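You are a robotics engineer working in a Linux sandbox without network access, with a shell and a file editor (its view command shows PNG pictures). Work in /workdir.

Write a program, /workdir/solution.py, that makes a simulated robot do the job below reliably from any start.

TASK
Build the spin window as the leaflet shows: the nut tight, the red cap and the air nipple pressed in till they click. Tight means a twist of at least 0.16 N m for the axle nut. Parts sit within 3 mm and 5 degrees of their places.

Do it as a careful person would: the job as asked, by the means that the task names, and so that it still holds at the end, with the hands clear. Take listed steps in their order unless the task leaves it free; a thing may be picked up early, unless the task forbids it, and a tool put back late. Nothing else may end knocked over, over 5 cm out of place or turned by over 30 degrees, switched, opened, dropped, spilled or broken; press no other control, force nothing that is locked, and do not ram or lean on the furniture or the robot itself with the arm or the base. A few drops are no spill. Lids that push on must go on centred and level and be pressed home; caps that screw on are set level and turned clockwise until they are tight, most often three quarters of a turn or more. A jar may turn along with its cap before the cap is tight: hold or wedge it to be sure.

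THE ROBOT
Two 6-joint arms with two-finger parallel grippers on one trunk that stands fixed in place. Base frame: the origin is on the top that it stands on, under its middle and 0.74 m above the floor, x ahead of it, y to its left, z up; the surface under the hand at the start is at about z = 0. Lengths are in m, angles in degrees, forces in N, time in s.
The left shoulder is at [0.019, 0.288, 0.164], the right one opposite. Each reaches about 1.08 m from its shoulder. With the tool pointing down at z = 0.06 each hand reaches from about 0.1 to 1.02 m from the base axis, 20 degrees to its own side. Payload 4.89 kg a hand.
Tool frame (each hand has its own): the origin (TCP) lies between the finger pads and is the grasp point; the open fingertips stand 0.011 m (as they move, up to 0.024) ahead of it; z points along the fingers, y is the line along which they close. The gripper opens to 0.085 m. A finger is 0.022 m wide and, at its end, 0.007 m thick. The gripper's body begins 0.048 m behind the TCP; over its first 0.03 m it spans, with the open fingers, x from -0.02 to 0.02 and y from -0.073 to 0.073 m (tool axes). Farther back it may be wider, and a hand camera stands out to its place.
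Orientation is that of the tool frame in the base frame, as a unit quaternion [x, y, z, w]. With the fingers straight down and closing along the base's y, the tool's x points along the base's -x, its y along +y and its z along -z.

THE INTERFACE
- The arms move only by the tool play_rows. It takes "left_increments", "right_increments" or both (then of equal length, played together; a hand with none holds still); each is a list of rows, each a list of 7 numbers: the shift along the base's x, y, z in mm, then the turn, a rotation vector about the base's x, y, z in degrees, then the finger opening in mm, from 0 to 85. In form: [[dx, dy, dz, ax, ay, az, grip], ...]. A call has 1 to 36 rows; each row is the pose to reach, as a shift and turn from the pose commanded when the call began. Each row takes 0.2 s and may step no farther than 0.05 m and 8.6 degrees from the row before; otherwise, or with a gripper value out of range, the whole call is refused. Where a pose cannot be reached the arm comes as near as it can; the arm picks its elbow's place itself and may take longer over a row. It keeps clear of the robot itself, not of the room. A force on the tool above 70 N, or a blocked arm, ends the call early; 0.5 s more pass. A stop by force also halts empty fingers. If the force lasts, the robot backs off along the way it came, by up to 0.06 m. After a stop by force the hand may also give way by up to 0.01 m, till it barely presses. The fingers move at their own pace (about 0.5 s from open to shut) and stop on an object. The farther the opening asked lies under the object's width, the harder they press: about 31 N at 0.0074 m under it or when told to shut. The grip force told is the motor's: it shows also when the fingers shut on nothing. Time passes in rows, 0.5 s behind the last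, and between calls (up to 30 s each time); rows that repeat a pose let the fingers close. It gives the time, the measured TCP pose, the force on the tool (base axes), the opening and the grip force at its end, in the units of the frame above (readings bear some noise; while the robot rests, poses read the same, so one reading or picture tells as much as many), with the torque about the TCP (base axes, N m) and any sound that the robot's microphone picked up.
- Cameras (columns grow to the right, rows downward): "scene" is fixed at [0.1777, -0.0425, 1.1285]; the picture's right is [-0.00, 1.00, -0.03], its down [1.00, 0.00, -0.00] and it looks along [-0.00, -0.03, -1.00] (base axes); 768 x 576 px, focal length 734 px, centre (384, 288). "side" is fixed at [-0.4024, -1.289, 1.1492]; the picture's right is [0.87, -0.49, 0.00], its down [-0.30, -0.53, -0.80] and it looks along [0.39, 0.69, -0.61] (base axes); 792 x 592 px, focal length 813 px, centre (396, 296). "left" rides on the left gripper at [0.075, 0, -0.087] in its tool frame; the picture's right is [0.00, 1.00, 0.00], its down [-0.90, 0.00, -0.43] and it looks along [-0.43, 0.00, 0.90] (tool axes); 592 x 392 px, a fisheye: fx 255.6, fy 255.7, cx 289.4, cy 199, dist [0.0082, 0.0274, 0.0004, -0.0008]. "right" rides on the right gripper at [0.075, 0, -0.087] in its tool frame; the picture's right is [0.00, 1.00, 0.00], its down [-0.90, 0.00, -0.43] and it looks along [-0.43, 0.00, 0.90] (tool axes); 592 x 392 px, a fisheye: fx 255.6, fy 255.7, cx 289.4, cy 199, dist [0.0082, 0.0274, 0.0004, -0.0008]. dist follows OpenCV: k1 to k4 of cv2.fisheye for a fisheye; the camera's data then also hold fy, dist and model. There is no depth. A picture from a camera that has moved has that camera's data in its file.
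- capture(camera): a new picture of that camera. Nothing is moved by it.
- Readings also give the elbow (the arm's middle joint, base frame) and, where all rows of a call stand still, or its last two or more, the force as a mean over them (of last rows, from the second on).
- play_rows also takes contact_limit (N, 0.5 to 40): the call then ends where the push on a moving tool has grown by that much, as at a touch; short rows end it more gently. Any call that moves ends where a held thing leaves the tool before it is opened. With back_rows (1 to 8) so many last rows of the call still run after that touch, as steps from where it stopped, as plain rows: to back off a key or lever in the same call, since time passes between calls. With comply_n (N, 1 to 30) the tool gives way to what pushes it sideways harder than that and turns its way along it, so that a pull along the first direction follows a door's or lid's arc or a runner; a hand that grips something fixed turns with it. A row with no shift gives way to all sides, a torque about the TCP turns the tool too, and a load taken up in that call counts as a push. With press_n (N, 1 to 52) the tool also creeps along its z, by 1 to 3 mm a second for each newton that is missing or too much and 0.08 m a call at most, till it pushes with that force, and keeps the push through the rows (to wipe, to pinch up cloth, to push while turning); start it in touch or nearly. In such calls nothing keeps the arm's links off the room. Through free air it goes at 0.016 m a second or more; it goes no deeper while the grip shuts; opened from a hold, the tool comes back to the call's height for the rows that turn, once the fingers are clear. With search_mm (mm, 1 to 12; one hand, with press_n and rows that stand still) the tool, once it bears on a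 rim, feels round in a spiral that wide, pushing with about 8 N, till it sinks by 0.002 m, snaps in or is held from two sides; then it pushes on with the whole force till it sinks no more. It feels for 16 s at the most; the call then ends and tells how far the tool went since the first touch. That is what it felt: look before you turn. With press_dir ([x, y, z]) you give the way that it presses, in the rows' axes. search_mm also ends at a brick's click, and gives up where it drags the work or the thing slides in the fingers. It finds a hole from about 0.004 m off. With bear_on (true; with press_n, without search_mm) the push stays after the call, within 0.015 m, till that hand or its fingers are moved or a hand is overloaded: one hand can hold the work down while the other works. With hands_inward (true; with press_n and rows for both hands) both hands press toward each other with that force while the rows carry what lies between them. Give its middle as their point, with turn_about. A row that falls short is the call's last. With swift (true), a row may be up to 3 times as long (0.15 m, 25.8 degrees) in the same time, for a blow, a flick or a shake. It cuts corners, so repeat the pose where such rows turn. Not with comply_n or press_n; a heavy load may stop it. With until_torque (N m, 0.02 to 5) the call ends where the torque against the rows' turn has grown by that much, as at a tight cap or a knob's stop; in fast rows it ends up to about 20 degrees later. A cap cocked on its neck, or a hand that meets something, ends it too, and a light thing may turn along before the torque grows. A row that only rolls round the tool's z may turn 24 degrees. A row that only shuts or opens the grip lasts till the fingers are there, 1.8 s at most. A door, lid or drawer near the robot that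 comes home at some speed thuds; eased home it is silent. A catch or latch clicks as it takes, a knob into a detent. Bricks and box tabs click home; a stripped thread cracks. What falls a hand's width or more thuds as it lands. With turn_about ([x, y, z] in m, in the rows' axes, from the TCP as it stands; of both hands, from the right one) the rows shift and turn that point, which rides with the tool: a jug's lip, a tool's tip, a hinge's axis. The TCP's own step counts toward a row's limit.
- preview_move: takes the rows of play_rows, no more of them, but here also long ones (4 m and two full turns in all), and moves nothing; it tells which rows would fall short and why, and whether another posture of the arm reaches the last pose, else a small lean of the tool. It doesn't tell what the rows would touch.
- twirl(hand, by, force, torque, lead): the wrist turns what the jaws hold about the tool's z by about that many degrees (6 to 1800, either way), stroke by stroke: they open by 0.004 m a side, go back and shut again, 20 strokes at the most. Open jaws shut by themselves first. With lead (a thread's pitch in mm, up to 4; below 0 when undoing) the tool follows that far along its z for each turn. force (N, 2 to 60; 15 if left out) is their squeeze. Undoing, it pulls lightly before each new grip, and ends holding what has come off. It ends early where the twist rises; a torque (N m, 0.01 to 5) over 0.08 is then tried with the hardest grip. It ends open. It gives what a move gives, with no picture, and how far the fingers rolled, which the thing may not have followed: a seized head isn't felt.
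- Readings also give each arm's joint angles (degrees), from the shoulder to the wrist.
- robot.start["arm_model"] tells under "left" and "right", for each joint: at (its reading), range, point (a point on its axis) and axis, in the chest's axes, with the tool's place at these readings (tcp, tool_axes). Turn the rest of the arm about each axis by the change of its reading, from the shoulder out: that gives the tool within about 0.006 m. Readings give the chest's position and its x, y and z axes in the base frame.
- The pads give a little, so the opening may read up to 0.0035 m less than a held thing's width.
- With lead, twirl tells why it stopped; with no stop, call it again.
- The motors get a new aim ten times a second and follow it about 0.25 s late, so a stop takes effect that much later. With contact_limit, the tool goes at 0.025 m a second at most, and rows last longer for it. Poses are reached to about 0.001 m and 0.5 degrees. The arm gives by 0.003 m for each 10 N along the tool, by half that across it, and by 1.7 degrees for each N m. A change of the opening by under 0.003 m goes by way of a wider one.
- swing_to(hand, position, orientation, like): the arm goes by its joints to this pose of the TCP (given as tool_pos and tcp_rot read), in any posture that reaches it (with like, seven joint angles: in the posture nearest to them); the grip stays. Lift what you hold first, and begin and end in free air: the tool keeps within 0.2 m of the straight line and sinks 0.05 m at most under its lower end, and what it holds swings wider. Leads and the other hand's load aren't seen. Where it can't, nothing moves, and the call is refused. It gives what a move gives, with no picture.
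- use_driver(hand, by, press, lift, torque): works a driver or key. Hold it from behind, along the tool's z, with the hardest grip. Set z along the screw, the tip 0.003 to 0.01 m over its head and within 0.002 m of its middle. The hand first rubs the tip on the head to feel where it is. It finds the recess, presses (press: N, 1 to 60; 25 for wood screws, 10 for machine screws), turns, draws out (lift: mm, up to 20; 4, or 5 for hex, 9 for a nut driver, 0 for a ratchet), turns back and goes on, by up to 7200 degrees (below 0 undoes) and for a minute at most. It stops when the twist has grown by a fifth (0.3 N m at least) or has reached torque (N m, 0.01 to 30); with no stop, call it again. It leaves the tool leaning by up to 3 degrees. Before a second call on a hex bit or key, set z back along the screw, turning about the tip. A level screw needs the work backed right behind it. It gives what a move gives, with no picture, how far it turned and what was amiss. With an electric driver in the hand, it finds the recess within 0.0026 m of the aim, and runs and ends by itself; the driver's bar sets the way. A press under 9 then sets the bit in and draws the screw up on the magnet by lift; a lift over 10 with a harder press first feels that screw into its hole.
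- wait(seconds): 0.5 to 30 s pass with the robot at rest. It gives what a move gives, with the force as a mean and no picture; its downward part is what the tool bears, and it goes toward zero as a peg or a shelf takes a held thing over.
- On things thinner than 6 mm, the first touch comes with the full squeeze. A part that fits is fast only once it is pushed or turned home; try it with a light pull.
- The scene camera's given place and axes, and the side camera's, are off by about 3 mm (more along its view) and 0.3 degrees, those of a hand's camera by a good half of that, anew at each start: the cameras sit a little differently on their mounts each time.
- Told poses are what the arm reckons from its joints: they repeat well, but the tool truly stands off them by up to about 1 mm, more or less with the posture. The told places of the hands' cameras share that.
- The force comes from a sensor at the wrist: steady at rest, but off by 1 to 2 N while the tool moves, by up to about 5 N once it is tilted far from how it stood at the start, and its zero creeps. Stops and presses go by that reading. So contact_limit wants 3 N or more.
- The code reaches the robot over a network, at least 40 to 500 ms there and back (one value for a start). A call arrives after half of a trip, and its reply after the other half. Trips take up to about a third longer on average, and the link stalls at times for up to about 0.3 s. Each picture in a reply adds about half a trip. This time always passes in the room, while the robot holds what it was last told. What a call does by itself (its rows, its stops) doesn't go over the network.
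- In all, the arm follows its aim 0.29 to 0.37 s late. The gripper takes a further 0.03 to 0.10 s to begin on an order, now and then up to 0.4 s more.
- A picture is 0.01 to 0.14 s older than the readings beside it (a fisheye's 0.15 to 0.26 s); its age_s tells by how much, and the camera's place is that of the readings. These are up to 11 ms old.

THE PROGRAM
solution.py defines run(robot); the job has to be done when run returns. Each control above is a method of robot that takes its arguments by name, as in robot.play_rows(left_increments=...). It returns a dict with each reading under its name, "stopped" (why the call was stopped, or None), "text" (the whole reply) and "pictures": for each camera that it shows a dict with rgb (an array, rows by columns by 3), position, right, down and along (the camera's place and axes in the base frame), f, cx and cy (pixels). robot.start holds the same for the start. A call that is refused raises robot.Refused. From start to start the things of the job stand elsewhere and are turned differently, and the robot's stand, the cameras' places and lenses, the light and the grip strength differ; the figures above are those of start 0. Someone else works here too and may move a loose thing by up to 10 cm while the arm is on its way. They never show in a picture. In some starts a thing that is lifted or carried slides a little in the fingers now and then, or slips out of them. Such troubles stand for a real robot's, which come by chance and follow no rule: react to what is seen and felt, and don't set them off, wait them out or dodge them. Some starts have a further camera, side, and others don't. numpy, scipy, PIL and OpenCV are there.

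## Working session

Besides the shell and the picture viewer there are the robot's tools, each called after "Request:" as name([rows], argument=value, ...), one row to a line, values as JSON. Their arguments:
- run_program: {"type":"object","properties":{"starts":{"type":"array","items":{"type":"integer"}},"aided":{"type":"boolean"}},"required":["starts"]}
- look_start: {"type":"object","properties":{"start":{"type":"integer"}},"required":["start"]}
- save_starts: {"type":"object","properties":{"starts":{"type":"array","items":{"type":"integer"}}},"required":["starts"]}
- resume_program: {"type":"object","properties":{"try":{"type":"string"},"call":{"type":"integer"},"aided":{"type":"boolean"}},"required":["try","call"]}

Start 0 reads:
clock: 0.0
left_tool_pos: [0.6402, 0.0971, 0.284]
left_tcp_rot: [-0.001, 1.0, 0.0, 0.0]
left_force: [0.0, 0.0, 0.0]
left_wrist_torque: [0.0, 0.0, 0.0]
left_finger_gap: 0.0852
left_finger_force: 0.1
left_joint angles: [17.5, 22.1, 0.0, 72.5, 94.6, 90.0, 17.5]
left_elbow: [0.21, 0.3651, 0.558]
right_tool_pos: [0.5562, -0.3419, 0.2999]
right_tcp_rot: [0.0, 1.0, 0.0, 0.001]
right_force: [0.0, 0.0, 0.0]
right_wrist_torque: [0.0, 0.0, 0.0]
right_finger_gap: 0.0852
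right_finger_force: 0.0
right_joint angles: [-6.6, -0.8, 0.0, 97.7, 97.0, 90.0, -6.6]
right_elbow: [0.055, -0.4119, 0.589]
chest position: [0.0001, -0.0, 0.1639]
chest axes: [[1.0, 0.0004, 0.0], [-0.0004, 1.0, 0.0], [0.0, 0.0, 1.0]]
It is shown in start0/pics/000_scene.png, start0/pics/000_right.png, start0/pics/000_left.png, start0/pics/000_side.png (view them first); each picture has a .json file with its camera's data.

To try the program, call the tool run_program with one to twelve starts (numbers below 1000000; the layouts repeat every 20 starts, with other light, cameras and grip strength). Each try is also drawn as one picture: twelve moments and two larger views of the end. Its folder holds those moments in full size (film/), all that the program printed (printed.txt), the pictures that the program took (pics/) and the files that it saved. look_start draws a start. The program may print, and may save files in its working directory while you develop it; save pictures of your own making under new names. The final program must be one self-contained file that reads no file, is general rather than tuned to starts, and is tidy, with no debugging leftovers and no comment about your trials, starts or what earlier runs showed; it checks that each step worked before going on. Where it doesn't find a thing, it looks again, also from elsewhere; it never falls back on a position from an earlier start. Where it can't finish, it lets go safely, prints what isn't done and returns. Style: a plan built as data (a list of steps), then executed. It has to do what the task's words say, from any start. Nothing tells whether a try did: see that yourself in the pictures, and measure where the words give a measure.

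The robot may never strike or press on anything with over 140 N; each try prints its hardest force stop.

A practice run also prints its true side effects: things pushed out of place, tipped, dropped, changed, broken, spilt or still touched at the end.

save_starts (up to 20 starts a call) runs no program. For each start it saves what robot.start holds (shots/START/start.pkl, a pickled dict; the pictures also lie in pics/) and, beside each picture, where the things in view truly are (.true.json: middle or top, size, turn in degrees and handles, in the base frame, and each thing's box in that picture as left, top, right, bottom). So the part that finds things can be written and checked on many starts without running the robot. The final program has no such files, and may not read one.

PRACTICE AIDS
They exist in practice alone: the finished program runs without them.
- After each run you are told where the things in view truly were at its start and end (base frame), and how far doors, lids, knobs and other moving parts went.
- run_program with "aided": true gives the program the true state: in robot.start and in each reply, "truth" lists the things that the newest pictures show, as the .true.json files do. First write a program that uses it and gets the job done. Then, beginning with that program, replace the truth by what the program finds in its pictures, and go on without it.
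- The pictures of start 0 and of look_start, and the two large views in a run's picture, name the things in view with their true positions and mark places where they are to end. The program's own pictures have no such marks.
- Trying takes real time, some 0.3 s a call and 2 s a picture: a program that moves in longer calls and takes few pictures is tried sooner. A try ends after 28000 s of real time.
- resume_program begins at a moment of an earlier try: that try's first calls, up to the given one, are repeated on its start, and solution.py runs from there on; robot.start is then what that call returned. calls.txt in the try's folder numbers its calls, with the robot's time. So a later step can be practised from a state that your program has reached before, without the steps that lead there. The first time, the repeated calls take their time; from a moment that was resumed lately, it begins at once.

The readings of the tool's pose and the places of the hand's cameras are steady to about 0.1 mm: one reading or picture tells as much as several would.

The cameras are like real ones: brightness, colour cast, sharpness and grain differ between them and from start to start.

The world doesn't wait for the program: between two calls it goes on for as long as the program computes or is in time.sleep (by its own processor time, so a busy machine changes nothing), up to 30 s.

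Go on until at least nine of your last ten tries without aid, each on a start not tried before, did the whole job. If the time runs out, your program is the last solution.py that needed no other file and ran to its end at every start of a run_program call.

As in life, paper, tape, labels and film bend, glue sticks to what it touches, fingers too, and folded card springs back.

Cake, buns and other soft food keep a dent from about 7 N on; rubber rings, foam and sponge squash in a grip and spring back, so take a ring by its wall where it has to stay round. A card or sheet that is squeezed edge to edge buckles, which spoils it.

```bash
cd /workdir && ls -laR . | head -50 && cat start0/pics/*.json
```

```text
.:
total 16
drwxr-xr-x  4 agent agent 4096 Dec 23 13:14 .
drwxr-xr-x 22 root  root  4096 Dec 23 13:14 ..
drwxr-xr-x  2 agent agent 4096 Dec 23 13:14 pics
drwxr-xr-x  3 agent agent 4096 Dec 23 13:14 start0

./pics:
total 8
drwxr-xr-x 2 agent agent 4096 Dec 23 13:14 .
drwxr-xr-x 4 agent agent 4096 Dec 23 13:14 ..

./start0:
total 12
drwxr-xr-x 3 agent agent 4096 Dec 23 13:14 .
drwxr-xr-x 4 agent agent 4096 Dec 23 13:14 ..
drwxr-xr-x 2 agent agent 4096 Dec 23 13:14 pics

./start0/pics:
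total 1996
drwxr-xr-x 2 agent agent   4096 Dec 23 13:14 .
drwxr-xr-x 3 agent agent   4096 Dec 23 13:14 ..
-rw-r--r-- 1 agent agent    273 Jan  1  1970 000_left.json
-rw-r--r-- 1 agent agent 359720 Jan  1  1970 000_left.png
-rw-r--r-- 1 agent agent    272 Jan  1  1970 000_right.json
-rw-r--r-- 1 agent agent 378141 Jan  1  1970 000_right.png
-rw-r--r-- 1 agent agent    200 Jan  1  1970 000_scene.json
-rw-r--r-- 1 agent agent 669790 Jan  1  1970 000_scene.png
-rw-r--r-- 1 agent agent    199 Jan  1  1970 000_side.json
-rw-r--r-- 1 agent agent 603927 Jan  1  1970 000_side.png
{"position": [0.5647, 0.0972, 0.3712], "right": [-0.0004, 1.0, -0.0005], "down": [0.9029, 0.0006, 0.4299], "along": [0.4299, -0.0003, -0.9029], "f": 255.6, "cx": 289.4, "cy": 199.0, "fy": 255.7, "dist": [0.0082, 0.0274, 0.0004, -0.0008], "model": "fisheye", "age_s": 0.237}{"position": [0.4816, -0.3424, 0.3865], "right": [0.0008, 1.0, -0.0002], "down": [0.902, -0.0006, 0.4319], "along": [0.4319, -0.0005, -0.902], "f": 255.6, "cx": 289.4, "cy": 199.0, "fy": 255.7, "dist": [0.0082, 0.0274, 0.0004, -0.0008], "model": "fisheye", "age_s": 0.191}{"position": [0.1777, -0.0425, 1.1285], "right": [-0.0004, 0.9995, -0.0317], "down": [1.0, 0.0004, -0.0002], "along": [-0.0002, -0.0317, -0.9995], "f": 734.0, "cx": 384.0, "cy": 288.0, "age_s": 0.024}{"position": [-0.4024, -1.289, 1.1492], "right": [0.8709, -0.4914, 0.0], "down": [-0.2975, -0.5273, -0.7959], "along": [0.3911, 0.6932, -0.6054], "f": 813.3, "cx": 396.0, "cy": 296.0, "age_s": 0.016}
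```

View /workdir/start0/pics/000_scene.png

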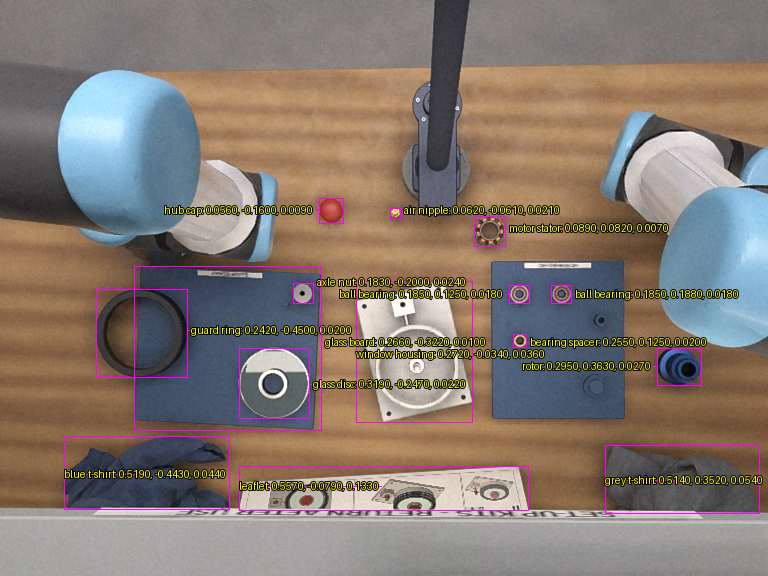

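View /workdir/start0/pics/000_right.png

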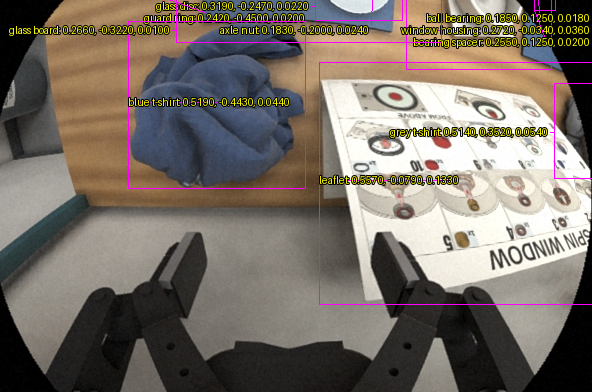

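View /workdir/start0/pics/000_left.png

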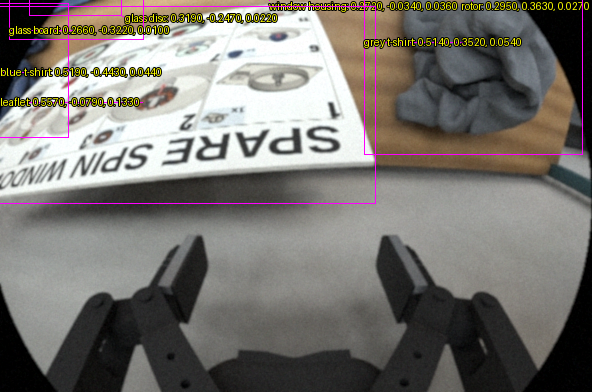

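View /workdir/start0/pics/000_side.png

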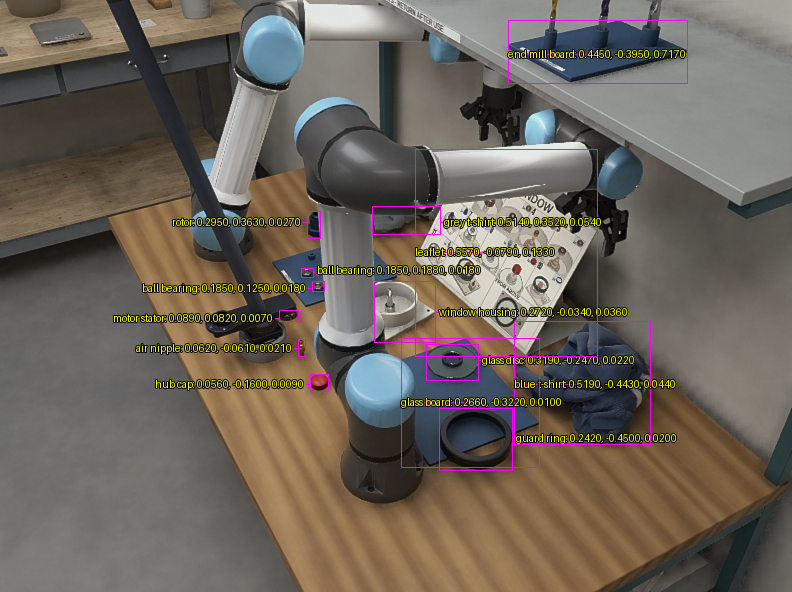

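Request:
save_starts(starts=[0,1,2,3,4,5,6,7,8,9,10,11,12,13,14,15,16,17,18,19])

```text
shots/0: start.pkl, pics/000_scene.true.json, pics/000_right.true.json, pics/000_left.true.json, pics/000_side.true.json
shots/1: start.pkl, pics/000_scene.true.json, pics/000_right.true.json, pics/000_left.true.json, pics/000_side.true.json
shots/2: start.pkl, pics/000_scene.true.json, pics/000_right.true.json, pics/000_left.true.json, pics/000_side.true.json
shots/3: start.pkl, pics/000_scene.true.json, pics/000_right.true.json, pics/000_left.true.json, pics/000_side.true.json
shots/4: start.pkl, pics/000_scene.true.json, pics/000_right.true.json, pics/000_left.true.json, pics/000_side.true.json
shots/5: start.pkl, pics/000_scene.true.json, pics/000_right.true.json, pics/000_left.true.json, pics/000_side.true.json
shots/6: start.pkl, pics/000_scene.true.json, pics/000_right.true.json, pics/000_left.true.json, pics/000_side.true.json
shots/7: start.pkl, pics/000_scene.true.json, pics/000_right.true.json, pics/000_left.true.json, pics/000_side.true.json
shots/8: start.pkl, pics/000_scene.true.json, pics/000_right.true.json, pics/000_left.true.json, pics/000_side.true.json
shots/9: start.pkl, pics/000_scene.true.json, pics/000_right.true.json, pics/000_left.true.json, pics/000_side.true.json
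shots/10: start.pkl, pics/000_scene.true.json, pics/000_right.true.json, pics/000_left.true.json, pics/000_side.true.json
shots/11: start.pkl, pics/000_scene.true.json, pics/000_right.true.json, pics/000_left.true.json, pics/000_side.true.json
shots/12: start.pkl, pics/000_scene.true.json, pics/000_right.true.json, pics/000_left.true.json, pics/000_side.true.json
shots/13: start.pkl, pics/000_scene.true.json, pics/000_right.true.json, pics/000_left.true.json, pics/000_side.true.json
shots/14: start.pkl, pics/000_scene.true.json, pics/000_right.true.json, pics/000_left.true.json, pics/000_side.true.json
shots/15: start.pkl, pics/000_scene.true.json, pics/000_right.true.json, pics/000_left.true.json, pics/000_side.true.json
shots/16: start.pkl, pics/000_scene.true.json, pics/000_right.true.json, pics/000_left.true.json, pics/000_side.true.json
shots/17: start.pkl, pics/000_scene.true.json, pics/000_right.true.json, pics/000_left.true.json, pics/000_side.true.json
shots/18: start.pkl, pics/000_scene.true.json, pics/000_right.true.json, pics/000_left.true.json, pics/000_side.true.json
shots/19: start.pkl, pics/000_scene.true.json, pics/000_right.true.json, pics/000_left.true.json, pics/000_side.true.json
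```

```bash
cd /workdir && nproc && free -g && python3 -c "import cv2, numpy, scipy; print(cv2.__version__, numpy.__version__, scipy.__version__)"; python3 --version; pip list 2>/dev/null | head -80
```

```text
2
               total        used        free      shared  buff/cache   available
Mem:               3           0           3           0           0           3
Swap:              0           0           0
4.12.0 2.3.5 1.16.1
Python 3.13.15
```

```bash
cd /workdir && ls shots/0 shots/0/pics && cat shots/0/pics/000_scene.true.json && python3 -c "
import pickle
d=pickle.load(open('shots/0/start.pkl','rb'))
for k,v in d.items():
    if k=='pictures':
        for c,p in v.items():
            print(c,{a:(b if a!='rgb' else b.shape) for a,b in p.items()})
    else: print(k,':',v)
"
```

```text
shots/0:
pics
start.pkl

shots/0/pics:
000_left.json
000_left.png
000_left.true.json
000_right.json
000_right.png
000_right.true.json
000_scene.json
000_scene.png
000_scene.true.json
000_side.json
000_side.png
000_side.true.json
{"time_s": 0.0, "things": [{"name": "window housing", "centre": [0.272, -0.034, 0.036], "size": [0.19, 0.14, 0.072], "yaw": -167.0, "tilt": 0, "foot_top_z": [0.0, 0.072], "box": [356, 281, 472, 422]}, {"name": "motor stator", "centre": [0.089, 0.082, 0.007], "size": [0.046, 0.046, 0.014], "yaw": -155.0, "tilt": 0, "foot_top_z": [0.0, 0.014], "box": [474, 216, 505, 246]}, {"name": "ball bearing", "centre": [0.185, 0.125, 0.018], "size": [0.028, 0.028, 0.008], "yaw": -90.0, "tilt": 0, "foot_top_z": [0.014, 0.022], "box": [509, 285, 529, 303]}, {"name": "bearing spacer", "centre": [0.255, 0.125, 0.02], "size": [0.018, 0.018, 0.012], "yaw": -90.0, "tilt": 0, "foot_top_z": [0.014, 0.026], "box": [513, 334, 526, 347]}, {"name": "ball bearing", "centre":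 [0.185, 0.188, 0.018], "size": [0.028, 0.028, 0.008], "yaw": -90.0, "tilt": 0, "foot_top_z": [0.014, 0.022], "box": [551, 285, 571, 303]}, {"name": "rotor", "centre": [0.295, 0.363, 0.027], "size": [0.055, 0.055, 0.054], "yaw": 38.0, "tilt": 0, "foot_top_z": [0.0, 0.055], "box": [657, 348, 701, 385]}, {"name": "glass disc", "centre": [0.319, -0.247, 0.022], "size": [0.107, 0.107, 0.015], "yaw": -93.0, "tilt": 0, "foot_top_z": [0.014, 0.029], "box": [239, 348, 309, 418]}, {"name": "guard ring", "centre": [0.242, -0.45, 0.02], "size": [0.134, 0.134, 0.024], "yaw": -123.0, "tilt": 0, "foot_top_z": [0.008, 0.032], "box": [96, 289, 187, 377]}, {"name": "axle nut", "centre": [0.183, -0.2, 0.024], "size": [0.03, 0.03, 0.032], "yaw": 44.0, "tilt": 0, "foot_top_z": [0.008, 0.04], "box": [293, 283, 313, 303]}, {"name": "hub cap", "centre": [0.056, -0.16, 0.009], "size": [0.036, 0.036, 0.018], "yaw": -66.0, "tilt": 0, "foot_top_z": [0.0, 0.018], "box": [319, 198, 343, 223]}, {"name": "air nipple", "centre": [0.062, -0.061, 0.021], "size": [0.016, 0.014, 0.042], "yaw": -80.0, "tilt": 0, "foot_top_z": [0.0, 0.042], "box": [390, 208, 400, 219]}, {"name": "blue t-shirt", "centre": [0.519, -0.443, 0.044], "corners": [[0.405, -0.342, 0.039], [0.421, -0.537, 0.002], [0.606, -0.515, 0.047], [0.577, -0.335, 0.013]], "top_z": 0.142, "own_corners": [[0.518, -0.32, 0.002], [0.526, -0.462, 0.001], [0.423, -0.341, 0.001], [0.576, -0.371, 0.001]], "lies_open": 0.13, "neck": [0.485, -0.58, 0.005], "box": [64, 436, 229, 509]}, {"name": "leaflet", "centre": [0.557, -0.079, 0.133], "size": [0.42, 0.193, 0.265], "yaw": -86.0, "tilt": 0, "foot_top_z": [0.0, 0.265], "box": [239, 466, 528, 510]}, {"name": "grey t-shirt", "centre": [0.514, 0.352, 0.054], "corners": [[0.435, 0.417, 0.06], [0.41, 0.262, 0.026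], [0.606, 0.254, 0.003], [0.61, 0.396, 0.016]], "top_z": 0.155, "own_corners": [[0.485, 0.264, 0.002], [0.503, 0.312, 0.001], [0.575, 0.249, 0.017], [0.557, 0.28, 0.005]], "lies_open": 0.1, "neck": [0.519, 0.382, 0.098], "box": [605, 445, 759, 513]}, {"name": "glass board", "centre": [0.266, -0.322, 0.01], "size": [0.28, 0.24, 0.019], "yaw": -93.0, "tilt": 0, "foot_top_z": [0.0, 0.019], "box": [134, 266, 321, 430]}, {"name": "end mill board", "centre": [0.445, -0.395, 0.717], "size": [0.15, 0.22, 0.034], "yaw": -90.0, "tilt": 0, "foot_top_z": [0.7, 0.734]}]}stopped : None
text : clock: 0.0
left_tool_pos: [0.6402, 0.0971, 0.284]
left_tcp_rot: [-0.001, 1.0, 0.0, 0.0]
left_force: [0.0, 0.0, 0.0]
left_wrist_torque: [0.0, 0.0, 0.0]
left_finger_gap: 0.0852
left_finger_force: 0.1
left_joint angles: [17.5, 22.1, 0.0, 72.5, 94.6, 90.0, 17.5]
left_elbow: [0.21, 0.3651, 0.558]
right_tool_pos: [0.5562, -0.3419, 0.2999]
right_tcp_rot: [0.0, 1.0, 0.0, 0.001]
right_force: [0.0, 0.0, 0.0]
right_wrist_torque: [0.0, 0.0, 0.0]
right_finger_gap: 0.0852
right_finger_force: 0.0
right_joint angles: [-6.6, -0.8, 0.0, 97.7, 97.0, 90.0, -6.6]
right_elbow: [0.055, -0.4119, 0.589]
chest position: [0.0001, -0.0, 0.1639]
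chest axes: [[1.0, 0.0004, 0.0], [-0.0004, 1.0, 0.0], [0.0, 0.0, 1.0]]
clock : 0.0
left_tool_pos : [0.6402, 0.0971, 0.284]
left_tcp_rot : [-0.001, 1.0, 0.0, 0.0]
left_force : [0.0, 0.0, 0.0]
left_wrist_torque : [0.0, 0.0, 0.0]
left_finger_gap : 0.0852
left_finger_force : 0.1
left_joint angles : [17.5, 22.1, 0.0, 72.5, 94.6, 90.0, 17.5]
left_elbow : [0.21, 0.3651, 0.558]
right_tool_pos : [0.5562, -0.3419, 0.2999]
right_tcp_rot : [0.0, 1.0, 0.0, 0.001]
right_force : [0.0, 0.0, 0.0]
right_wrist_torque : [0.0, 0.0, 0.0]
right_finger_gap : 0.0852
right_finger_force : 0.0
right_joint angles : [-6.6, -0.8, 0.0, 97.7, 97.0, 90.0, -6.6]
right_elbow : [0.055, -0.4119, 0.589]
chest position : [0.0001, -0.0, 0.1639]
chest axes : [[1.0, 0.0004, 0.0], [-0.0004, 1.0, 0.0], [0.0, 0.0, 1.0]]
scene {'position': array([ 0.1777, -0.0425,  1.1285]), 'right': array([-4.000e-04,  9.995e-01, -3.170e-02]), 'down': array([ 1.e+00,  4.e-04, -2.e-04]), 'along': array([-2.000e-04, -3.170e-02, -9.995e-01]), 'f': 734.0, 'cx': 384.0, 'cy': 288.0, 'age_s': 0.024, 'rgb': (576, 768, 3)}
right {'position': array([ 0.4816, -0.3424,  0.3865]), 'right': array([ 8.e-04,  1.e+00, -2.e-04]), 'down': array([ 9.020e-01, -6.000e-04,  4.319e-01]), 'along': array([ 4.319e-01, -5.000e-04, -9.020e-01]), 'f': 255.6, 'cx': 289.4, 'cy': 199.0, 'fy': 255.7, 'dist': array([ 0.0082,  0.0274,  0.0004, -0.0008]), 'model': 'fisheye', 'age_s': 0.191, 'rgb': (392, 592, 3)}
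left {'position': array([0.5647, 0.0972, 0.3712]), 'right': array([-4.e-04,  1.e+00, -5.e-04]), 'down': array([9.029e-01, 6.000e-04, 4.299e-01]), 'along': array([ 4.299e-01, -3.000e-04, -9.029e-01]), 'f': 255.6, 'cx': 289.4, 'cy': 199.0, 'fy': 255.7, 'dist': array([ 0.0082,  0.0274,  0.0004, -0.0008]), 'model': 'fisheye', 'age_s': 0.237, 'rgb': (392, 592, 3)}
side {'position': array([-0.4024, -1.289 ,  1.1492]), 'right': array([ 0.8709, -0.4914,  0.    ]), 'down': array([-0.2975, -0.5273, -0.7959]), 'along': array([ 0.3911,  0.6932, -0.6054]), 'f': 813.3, 'cx': 396.0, 'cy': 296.0, 'age_s': 0.016, 'rgb': (592, 792, 3)}
arm_model : {'left': {'at': [17.47, 22.09, 0.0, 72.53, 94.59, 89.99, 17.52], 'range': [[-170.0, 170.0], [-95.0, 112.0], [0.0, 0.0], [2.0, 164.0], [-66.0, 273.0], [-170.0, 170.0], [-175.0, 175.0]], 'point': [[0.06, 0.42, 0.0], [0.0186, 0.2884, 0.0], [0.0186, 0.2884, 0.0], [0.2104, 0.3653, 0.3938], [0.5831, 0.248, 0.3623], [0.5449, 0.1269, 0.3623], [0.6403, 0.0969, 0.2622]], 'axis': [[0.0, 0.0, -1.0], [0.3002, 0.9539, 0.0], [0.0, 0.0, 0.0], [0.3002, 0.9539, 0.0], [-0.3002, -0.9539, 0.0], [0.9539, -0.3002, -0.0005], [0.0005, 0.0, 1.0]], 'slides': [False, False, False, False, False, False, False], 'tcp': [0.6402, 0.0969, 0.1202], 'tool_axes': [[-1.0, -0.0008, 0.0005], [-0.0008, 1.0, 0.0], [-0.0005, 0.0, -1.0]]}, 'right': {'at': [-6.58, -0.78, 0.0, 97.68, 97.01, 89.97, -6.56], 'range': [[-170.0, 170.0], [-95.0, 112.0], [0.0, 0.0], [2.0, 164.0], [-66.0, 273.0], [-170.0, 170.0], [-175.0, 175.0]], 'point': [[0.06, -0.42, 0.0], [0.0758, -0.2829, 0.0], [0.0758, -0.2829, 0.0], [0.055, -0.4124, 0.425], [0.4416, -0.457, 0.3779], [0.4562, -0.3308, 0.3779], [0.5557, -0.3423, 0.2781]], 'axis': [[0.0, 0.0, 1.0], [0.1147, 0.9934, 0.0], [0.0, 0.0, 0.0], [0.1147, 0.9934, 0.0],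 [-0.1147, -0.9934, 0.0], [-0.9934, 0.1147, -0.0019], [0.0019, 0.0003, -1.0]], 'slides': [False, False, False, False, False, False, False], 'tcp': [0.556, -0.3422, 0.136], 'tool_axes': [[-1.0, 0.0004, -0.0019], [0.0004, 1.0, 0.0003], [0.0019, 0.0003, -1.0]]}}
```

```bash
cd /workdir && mkdir -p my && python3 -c "
from PIL import Image
for b in range(5):
    im=Image.new('RGB',(768*2,576*2))
    for i in range(4):
        im.paste(Image.open(f'shots/{b*4+i}/pics/000_scene.png'),((i%2)*768,(i//2)*576))
    im.save(f'my/m{b}.png')
"
```

```text
(no output)
```

View /workdir/my/m0.png

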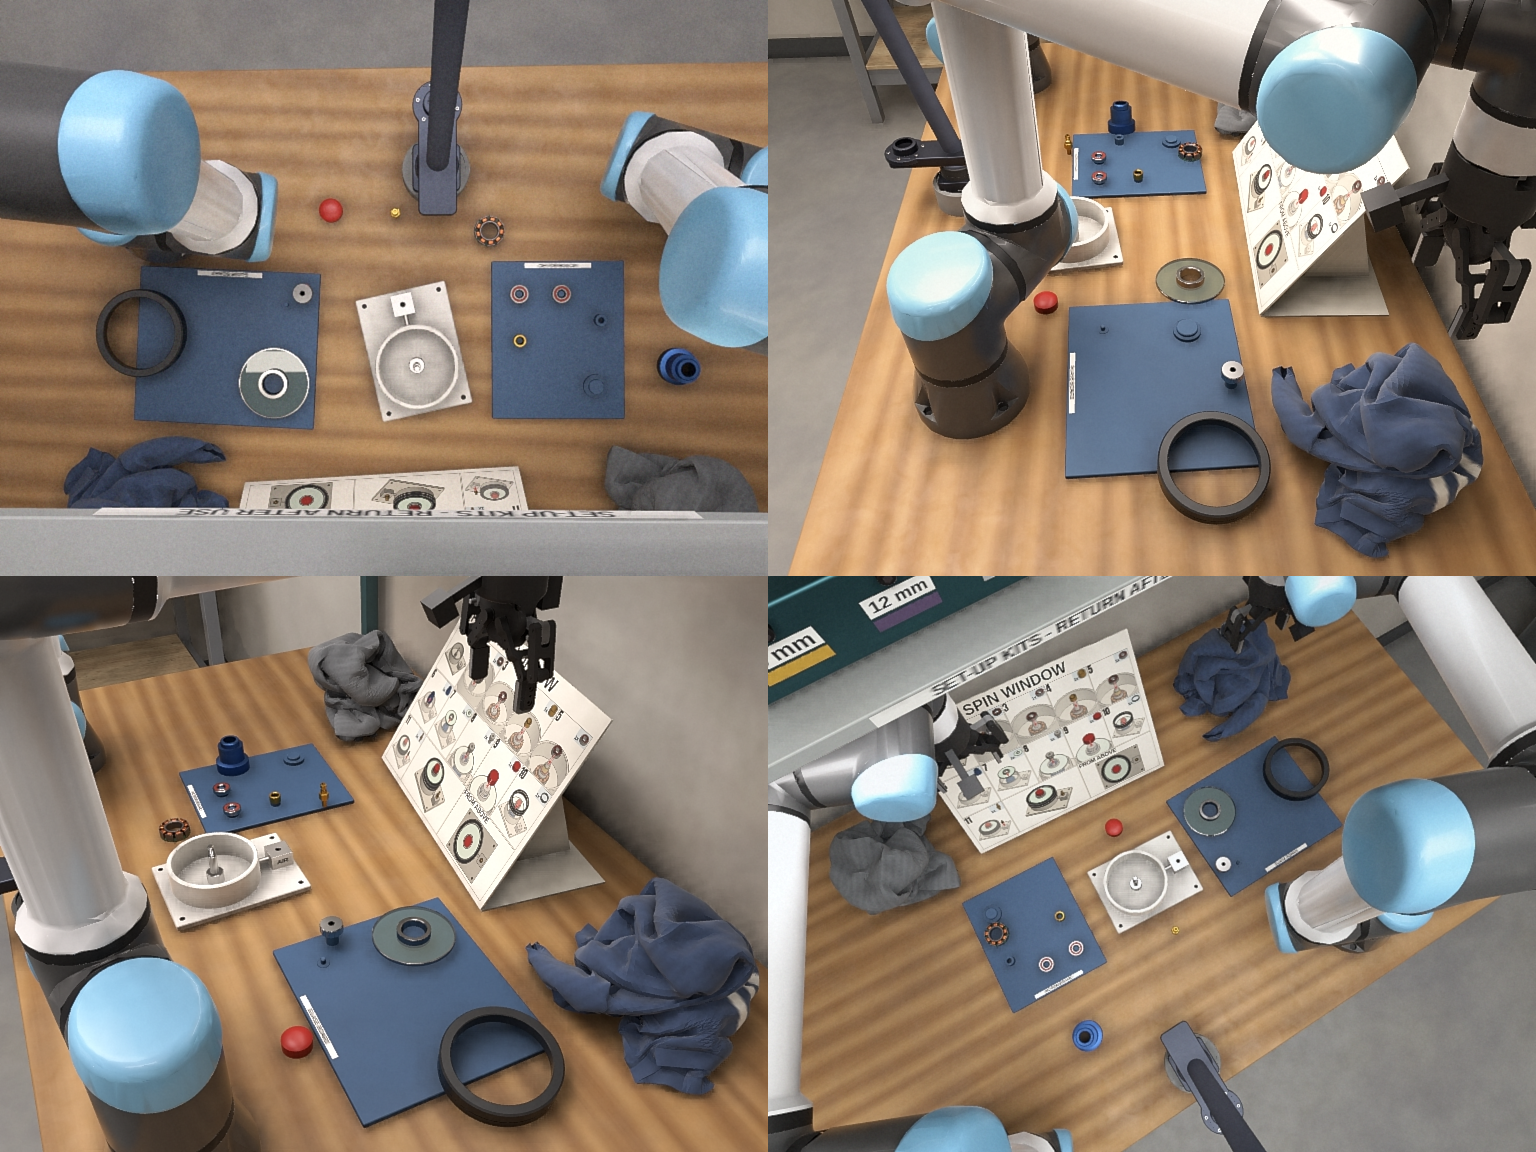

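View /workdir/my/m1.png

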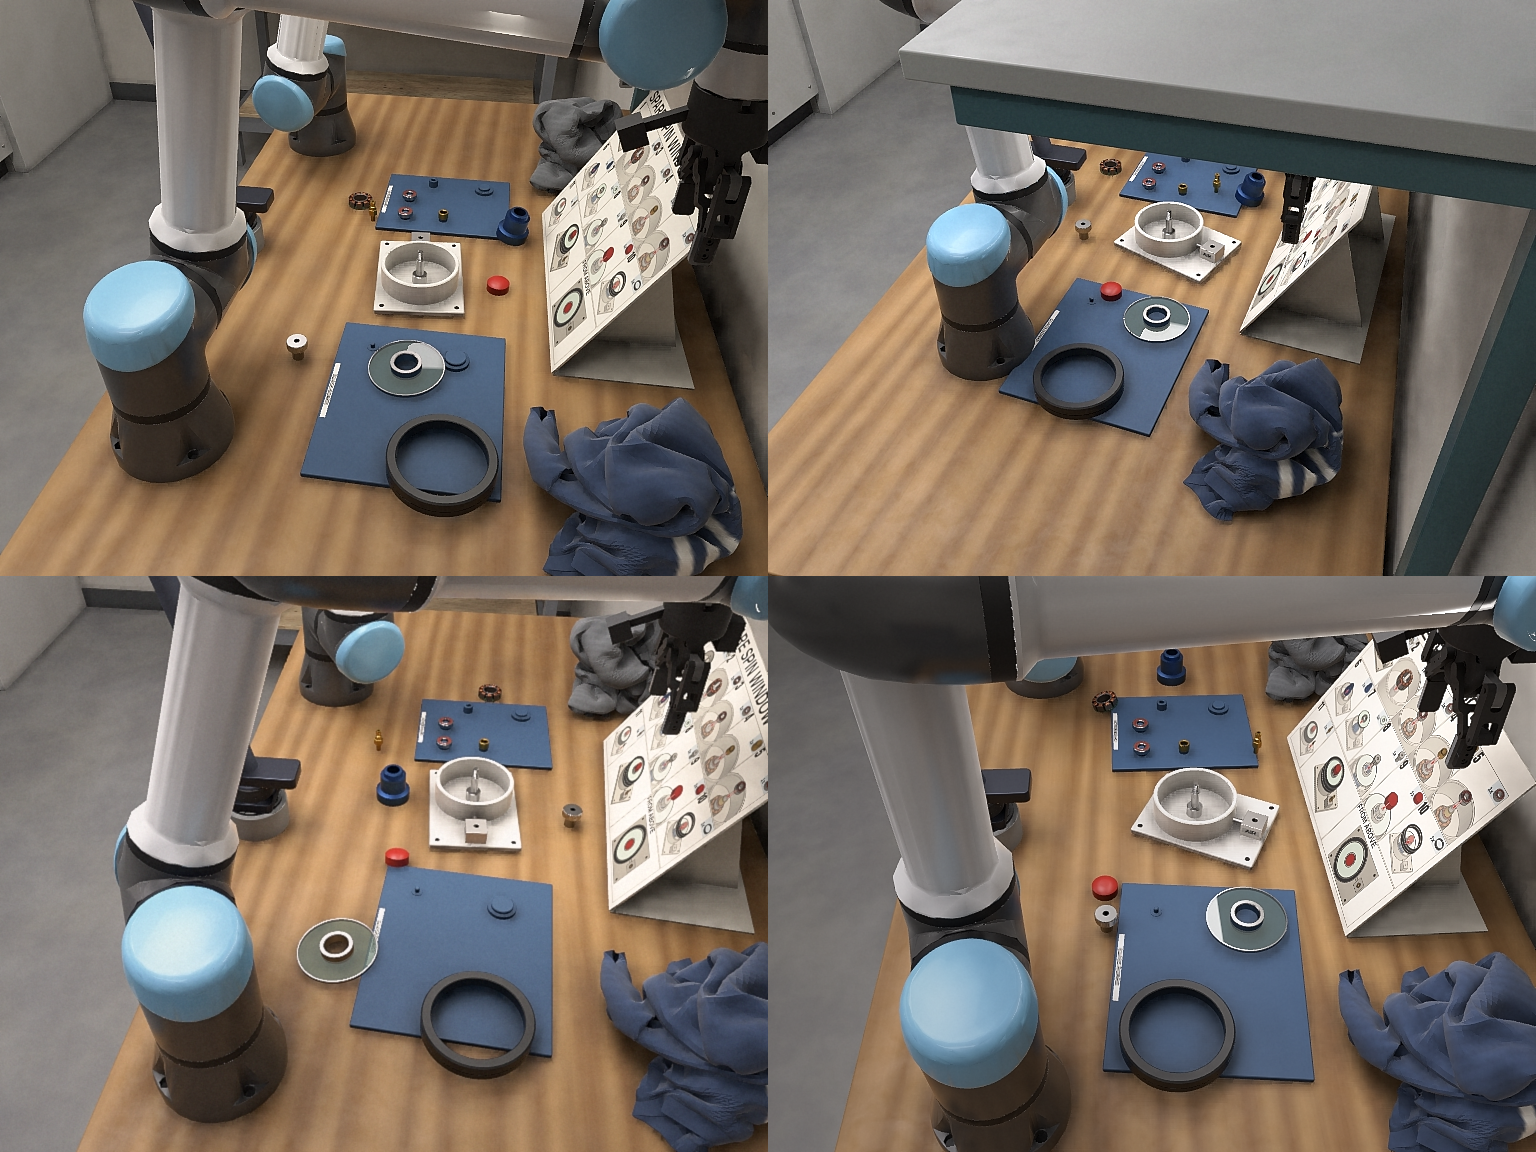

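View /workdir/my/m2.png

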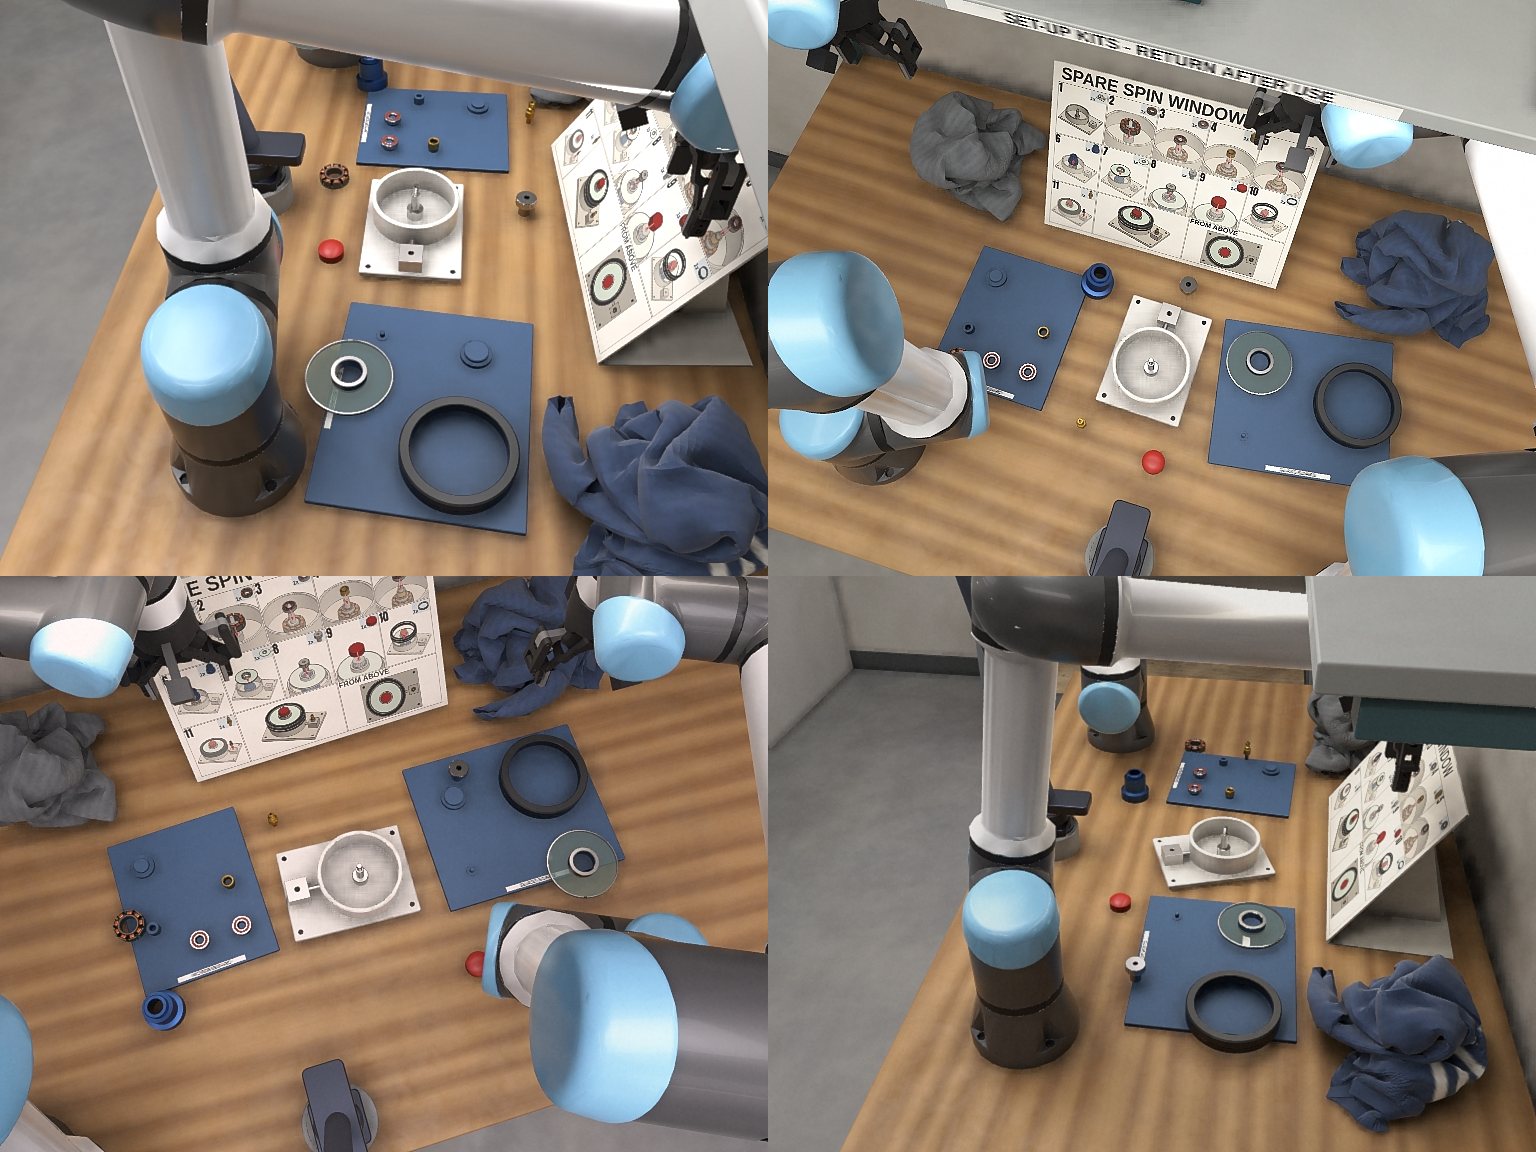

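```bash
cd /workdir && cat > my/truth.py <<'E'
import json,glob,pickle
def truth(s):
    out={}
    for f in sorted(glob.glob(f'/workdir/shots/{s}/pics/*.true.json')):
        for t in json.load(open(f))['things']:
            out[(t['name'],tuple(t['centre']))]=t
    return list(out.values())
if __name__=='__main__':
    names=['window housing','motor stator','ball bearing','bearing spacer','rotor','glass disc','guard ring','axle nut','hub cap','air nipple','leaflet']
    for n in names:
        print(n)
        print('  '+' | '.join(f"{s}:"+','.join(f"{int(t['centre'][0]*1000)} {int(t['centre'][1]*1000)} z{int(t['foot_top_z'][0]*1000)}"+(f" y{t['yaw']:.0f}" if n in('window housing','leaflet') else '')+(f" T{t['tilt']}" if t['tilt'] else '') for t in truth(s) if t['name']==n) for s in range(20)))
        print('  sizes',set(tuple(t['size']) for s in range(20) for t in truth(s) if t['name']==n))
    print(set(t['name'] for s in range(20) for t in truth(s)))
E
python3 my/truth.py
```

```text
window housing
  0:272 -34 z0 y-167 | 1:168 -132 z0 y-174 | 2:230 -18 z0 y1 | 3:334 -104 z0 y-94 | 4:332 -49 z0 y96 | 5:283 -86 z0 y-20 | 6:340 61 z0 y-87 | 7:327 14 z0 y-26 | 8:235 -50 z0 y-90 | 9:307 39 z0 y-2 | 10:321 -101 z0 y88 | 11:292 -4 z0 y-161 | 12:312 58 z0 y154 | 13:368 -50 z0 y121 | 14:282 -3 z0 y-82 | 15:276 -6 z0 y-81 | 16:255 55 z0 y-75 | 17:300 -1 z0 y10 | 18:249 -63 z0 y-7 | 19:235 -20 z0 y-13
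  sizes {(0.19, 0.14, 0.072)}
motor stator
  0:89 82 z0 | 1:407 99 z8 | 2:188 133 z0 | 3:393 196 z8 | 4:192 172 z0 | 5:82 132 z0 | 6:367 423 z0 | 7:174 316 z-3 T15 | 8:106 51 z0 | 9:206 345 z8 | 10:347 221 z8 | 11:228 389 z0 | 12:296 432 z0 | 13:392 304 z-2 T11 | 14:296 271 z8 | 15:365 334 z8 | 16:341 388 z8 | 17:167 269 z-2 T11 | 18:459 158 z0 | 19:160 291 z0
  sizes {(0.046, 0.046, 0.014)}
ball bearing
  0:185 125 z14,185 188 z14 | 1:235 25 z14,235 88 z14 | 2:280 132 z14,282 195 z14 | 3:288 78 z14,291 141 z14 | 4:285 125 z14,285 188 z14 | 5:181 78 z14,184 140 z14 | 6:285 225 z14,285 288 z14 | 7:235 175 z14,235 238 z14 | 8:185 125 z14,185 188 z14 | 9:223 228 z14,224 291 z14 | 10:299 64 z14,296 127 z14 | 11:243 199 z14,248 262 z14 | 12:235 225 z14,235 288 z14 | 13:285 125 z14,285 188 z14 | 14:222 171 z14,221 234 z14 | 15:235 175 z14,235 238 z14 | 16:284 231 z14,286 294 z14 | 17:237 196 z14,238 259 z14 | 18:235 75 z14,235 138 z14 | 19:245 184 z14,244 247 z14
  sizes {(0.028, 0.028, 0.008)}
bearing spacer
  0:255 125 z14 | 1:305 25 z14 | 2:350 130 z14 | 3:358 74 z14 | 4:355 125 z14 | 5:251 75 z14 | 6:355 225 z14 | 7:305 175 z14 | 8:255 125 z14 | 9:293 226 z14 | 10:369 68 z14 | 11:313 193 z14 | 12:305 225 z14 | 13:355 125 z14 | 14:292 173 z14 | 15:305 175 z14 | 16:354 229 z14 | 17:307 195 z14 | 18:305 75 z14 | 19:315 186 z14
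  sizes {(0.018, 0.018, 0.012)}
rotor
  0:295 363 z0 | 1:281 203 z-2 T12 | 2:322 265 z8 | 3:139 140 z0 | 4:484 94 z-1 T11 | 5:385 96 z-1 T13 | 6:208 86 z0 | 7:299 403 z0 | 8:139 300 z-2 T10 | 9:406 168 z-2 T10 | 10:214 198 z0 | 11:126 185 z0 | 12:415 379 z-1 T13 | 13:214 139 z-2 T11 | 14:249 398 z0 | 15:242 329 z8 | 16:433 58 z0 | 17:383 308 z8 | 18:204 239 z-2 T14 | 19:
  sizes {(0.055, 0.055, 0.054)}
glass disc
  0:319 -247 z14 | 1:371 -236 z-2 T5 | 2:405 -242 z14 | 3:388 -293 z14 | 4:339 -269 z7 T3 | 5:304 -303 z14 | 6:167 -250 z-2 T5 | 7:360 -186 z14 | 8:172 -312 z8 | 9:348 -125 z14 | 10:246 -446 z8 | 11:367 -186 z14 | 12:179 -284 z8 | 13:426 -261 z14 | 14:355 -192 z14 | 15:349 -201 z14 | 16:385 -141 z14 | 17:354 -206 z14 | 18:355 -292 z14 | 19:355 -192 z14
  sizes {(0.107, 0.107, 0.015)}
guard ring
  0:242 -450 z8 | 1:363 -563 z-2 T6 | 2:396 -462 z-3 T7 | 3:371 -496 z8 | 4:402 -427 z8 | 5:231 -465 z8 | 6:351 -349 z8 | 7:256 -350 z8 | 8:306 -408 z8 | 9:325 -290 z8 | 10:395 -437 z8 | 11:346 -370 z8 | 12:345 -253 z8 | 13:349 -463 z8 | 14:278 -402 z8 | 15:321 -421 z-3 T7 | 16:369 -331 z8 | 17:275 -385 z8 | 18:332 -468 z8 | 19:311 -395 z8
  sizes {(0.134, 0.134, 0.024)}
axle nut
  0:183 -200 z8 | 1:404 -438 z8 | 2:310 -199 z8 | 3:276 -249 z8 | 4:180 -258 z0 | 5:109 -107 z0 | 6:493 45 z0 | 7:175 -180 z0 | 8:395 1 z0 | 9:440 21 z0 | 10:438 -312 z8 | 11:200 -317 z8 | 12:116 131 z0 | 13:222 -147 z0 | 14:454 -177 z0 | 15:433 29 z0 | 16:243 -182 z8 | 17:194 -182 z8 | 18:190 -242 z8 | 19:
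  sizes {(0.03, 0.03, 0.032)}
hub cap
  0:56 -160 z0 | 1:151 -269 z0 | 2:212 -330 z0 | 3:463 -108 z0 | 4:460 -55 z0 | 5:212 -256 z8 | 6:230 -71 z0 T17 | 7:173 -116 z0 | 8:122 -106 z0 | 9:147 -6 z0 | 10:148 -247 z0 | 11:150 -149 z0 | 12:172 -111 z-2 T17 | 13:258 -293 z8 | 14:153 9 z0 | 15:100 -54 z0 | 16:249 -315 z8 | 17:109 -135 z0 | 18:205 -436 z8 | 19:458 48 z0
  sizes {(0.036, 0.036, 0.018)}
air nipple
  0:62 -61 z0 | 1:178 128 z0 | 2:418 91 z8 | 3:217 -102 z0 | 4:226 116 z0 | 5:314 97 z8 | 6:169 213 z0 | 7:424 166 z8 | 8:410 216 z0 | 9:170 118 z0 | 10:445 -19 z0 | 11:341 344 z8 | 12:151 226 z0 | 13:367 93 z8 | 14:396 62 z0 | 15:379 131 z0 | 16:194 242 z0 | 17:303 273 z8 | 18:405 -133 z0 | 19:401 114 z0
  sizes {(0.016, 0.014, 0.042)}
leaflet
  0:557 -79 z0 y-86 | 1:574 -109 z0 y-93 | 2:636 -30 z0 y-97 | 3:638 -68 z0 y-94 | 4:634 -29 z0 y-90 | 5:549 -83 z0 y-95 | 6:648 62 z0 y-96 | 7:582 -1 z0 y-89 | 8:556 -46 z0 y-85 | 9:583 88 z0 y-90 | 10:653 -126 z0 y-87 | 11:592 9 z0 y-93 | 12:589 31 z0 y-90 | 13:643 -26 z0 y-89 | 14:599 80 z0 y-91 | 15:599 41 z0 y-90 | 16:653 91 z0 y-95 | 17:593 33 z0 y-89 | 18:586 -105 z0 y-94 | 19:611 -40 z0 y-91
  sizes {(0.42, 0.193, 0.265)}
{'collet nut', 'glass disc', 'window housing', 'ball bearing', 'blue t-shirt', 'glass board', 'end mill board', 'axle nut', 'rotor', 'grey t-shirt', 'motor board', 'bearing spacer', 'setting block', 'air nipple', 'leaflet', 'collet board', 'guard ring', 'hub cap', 'motor stator'}
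```

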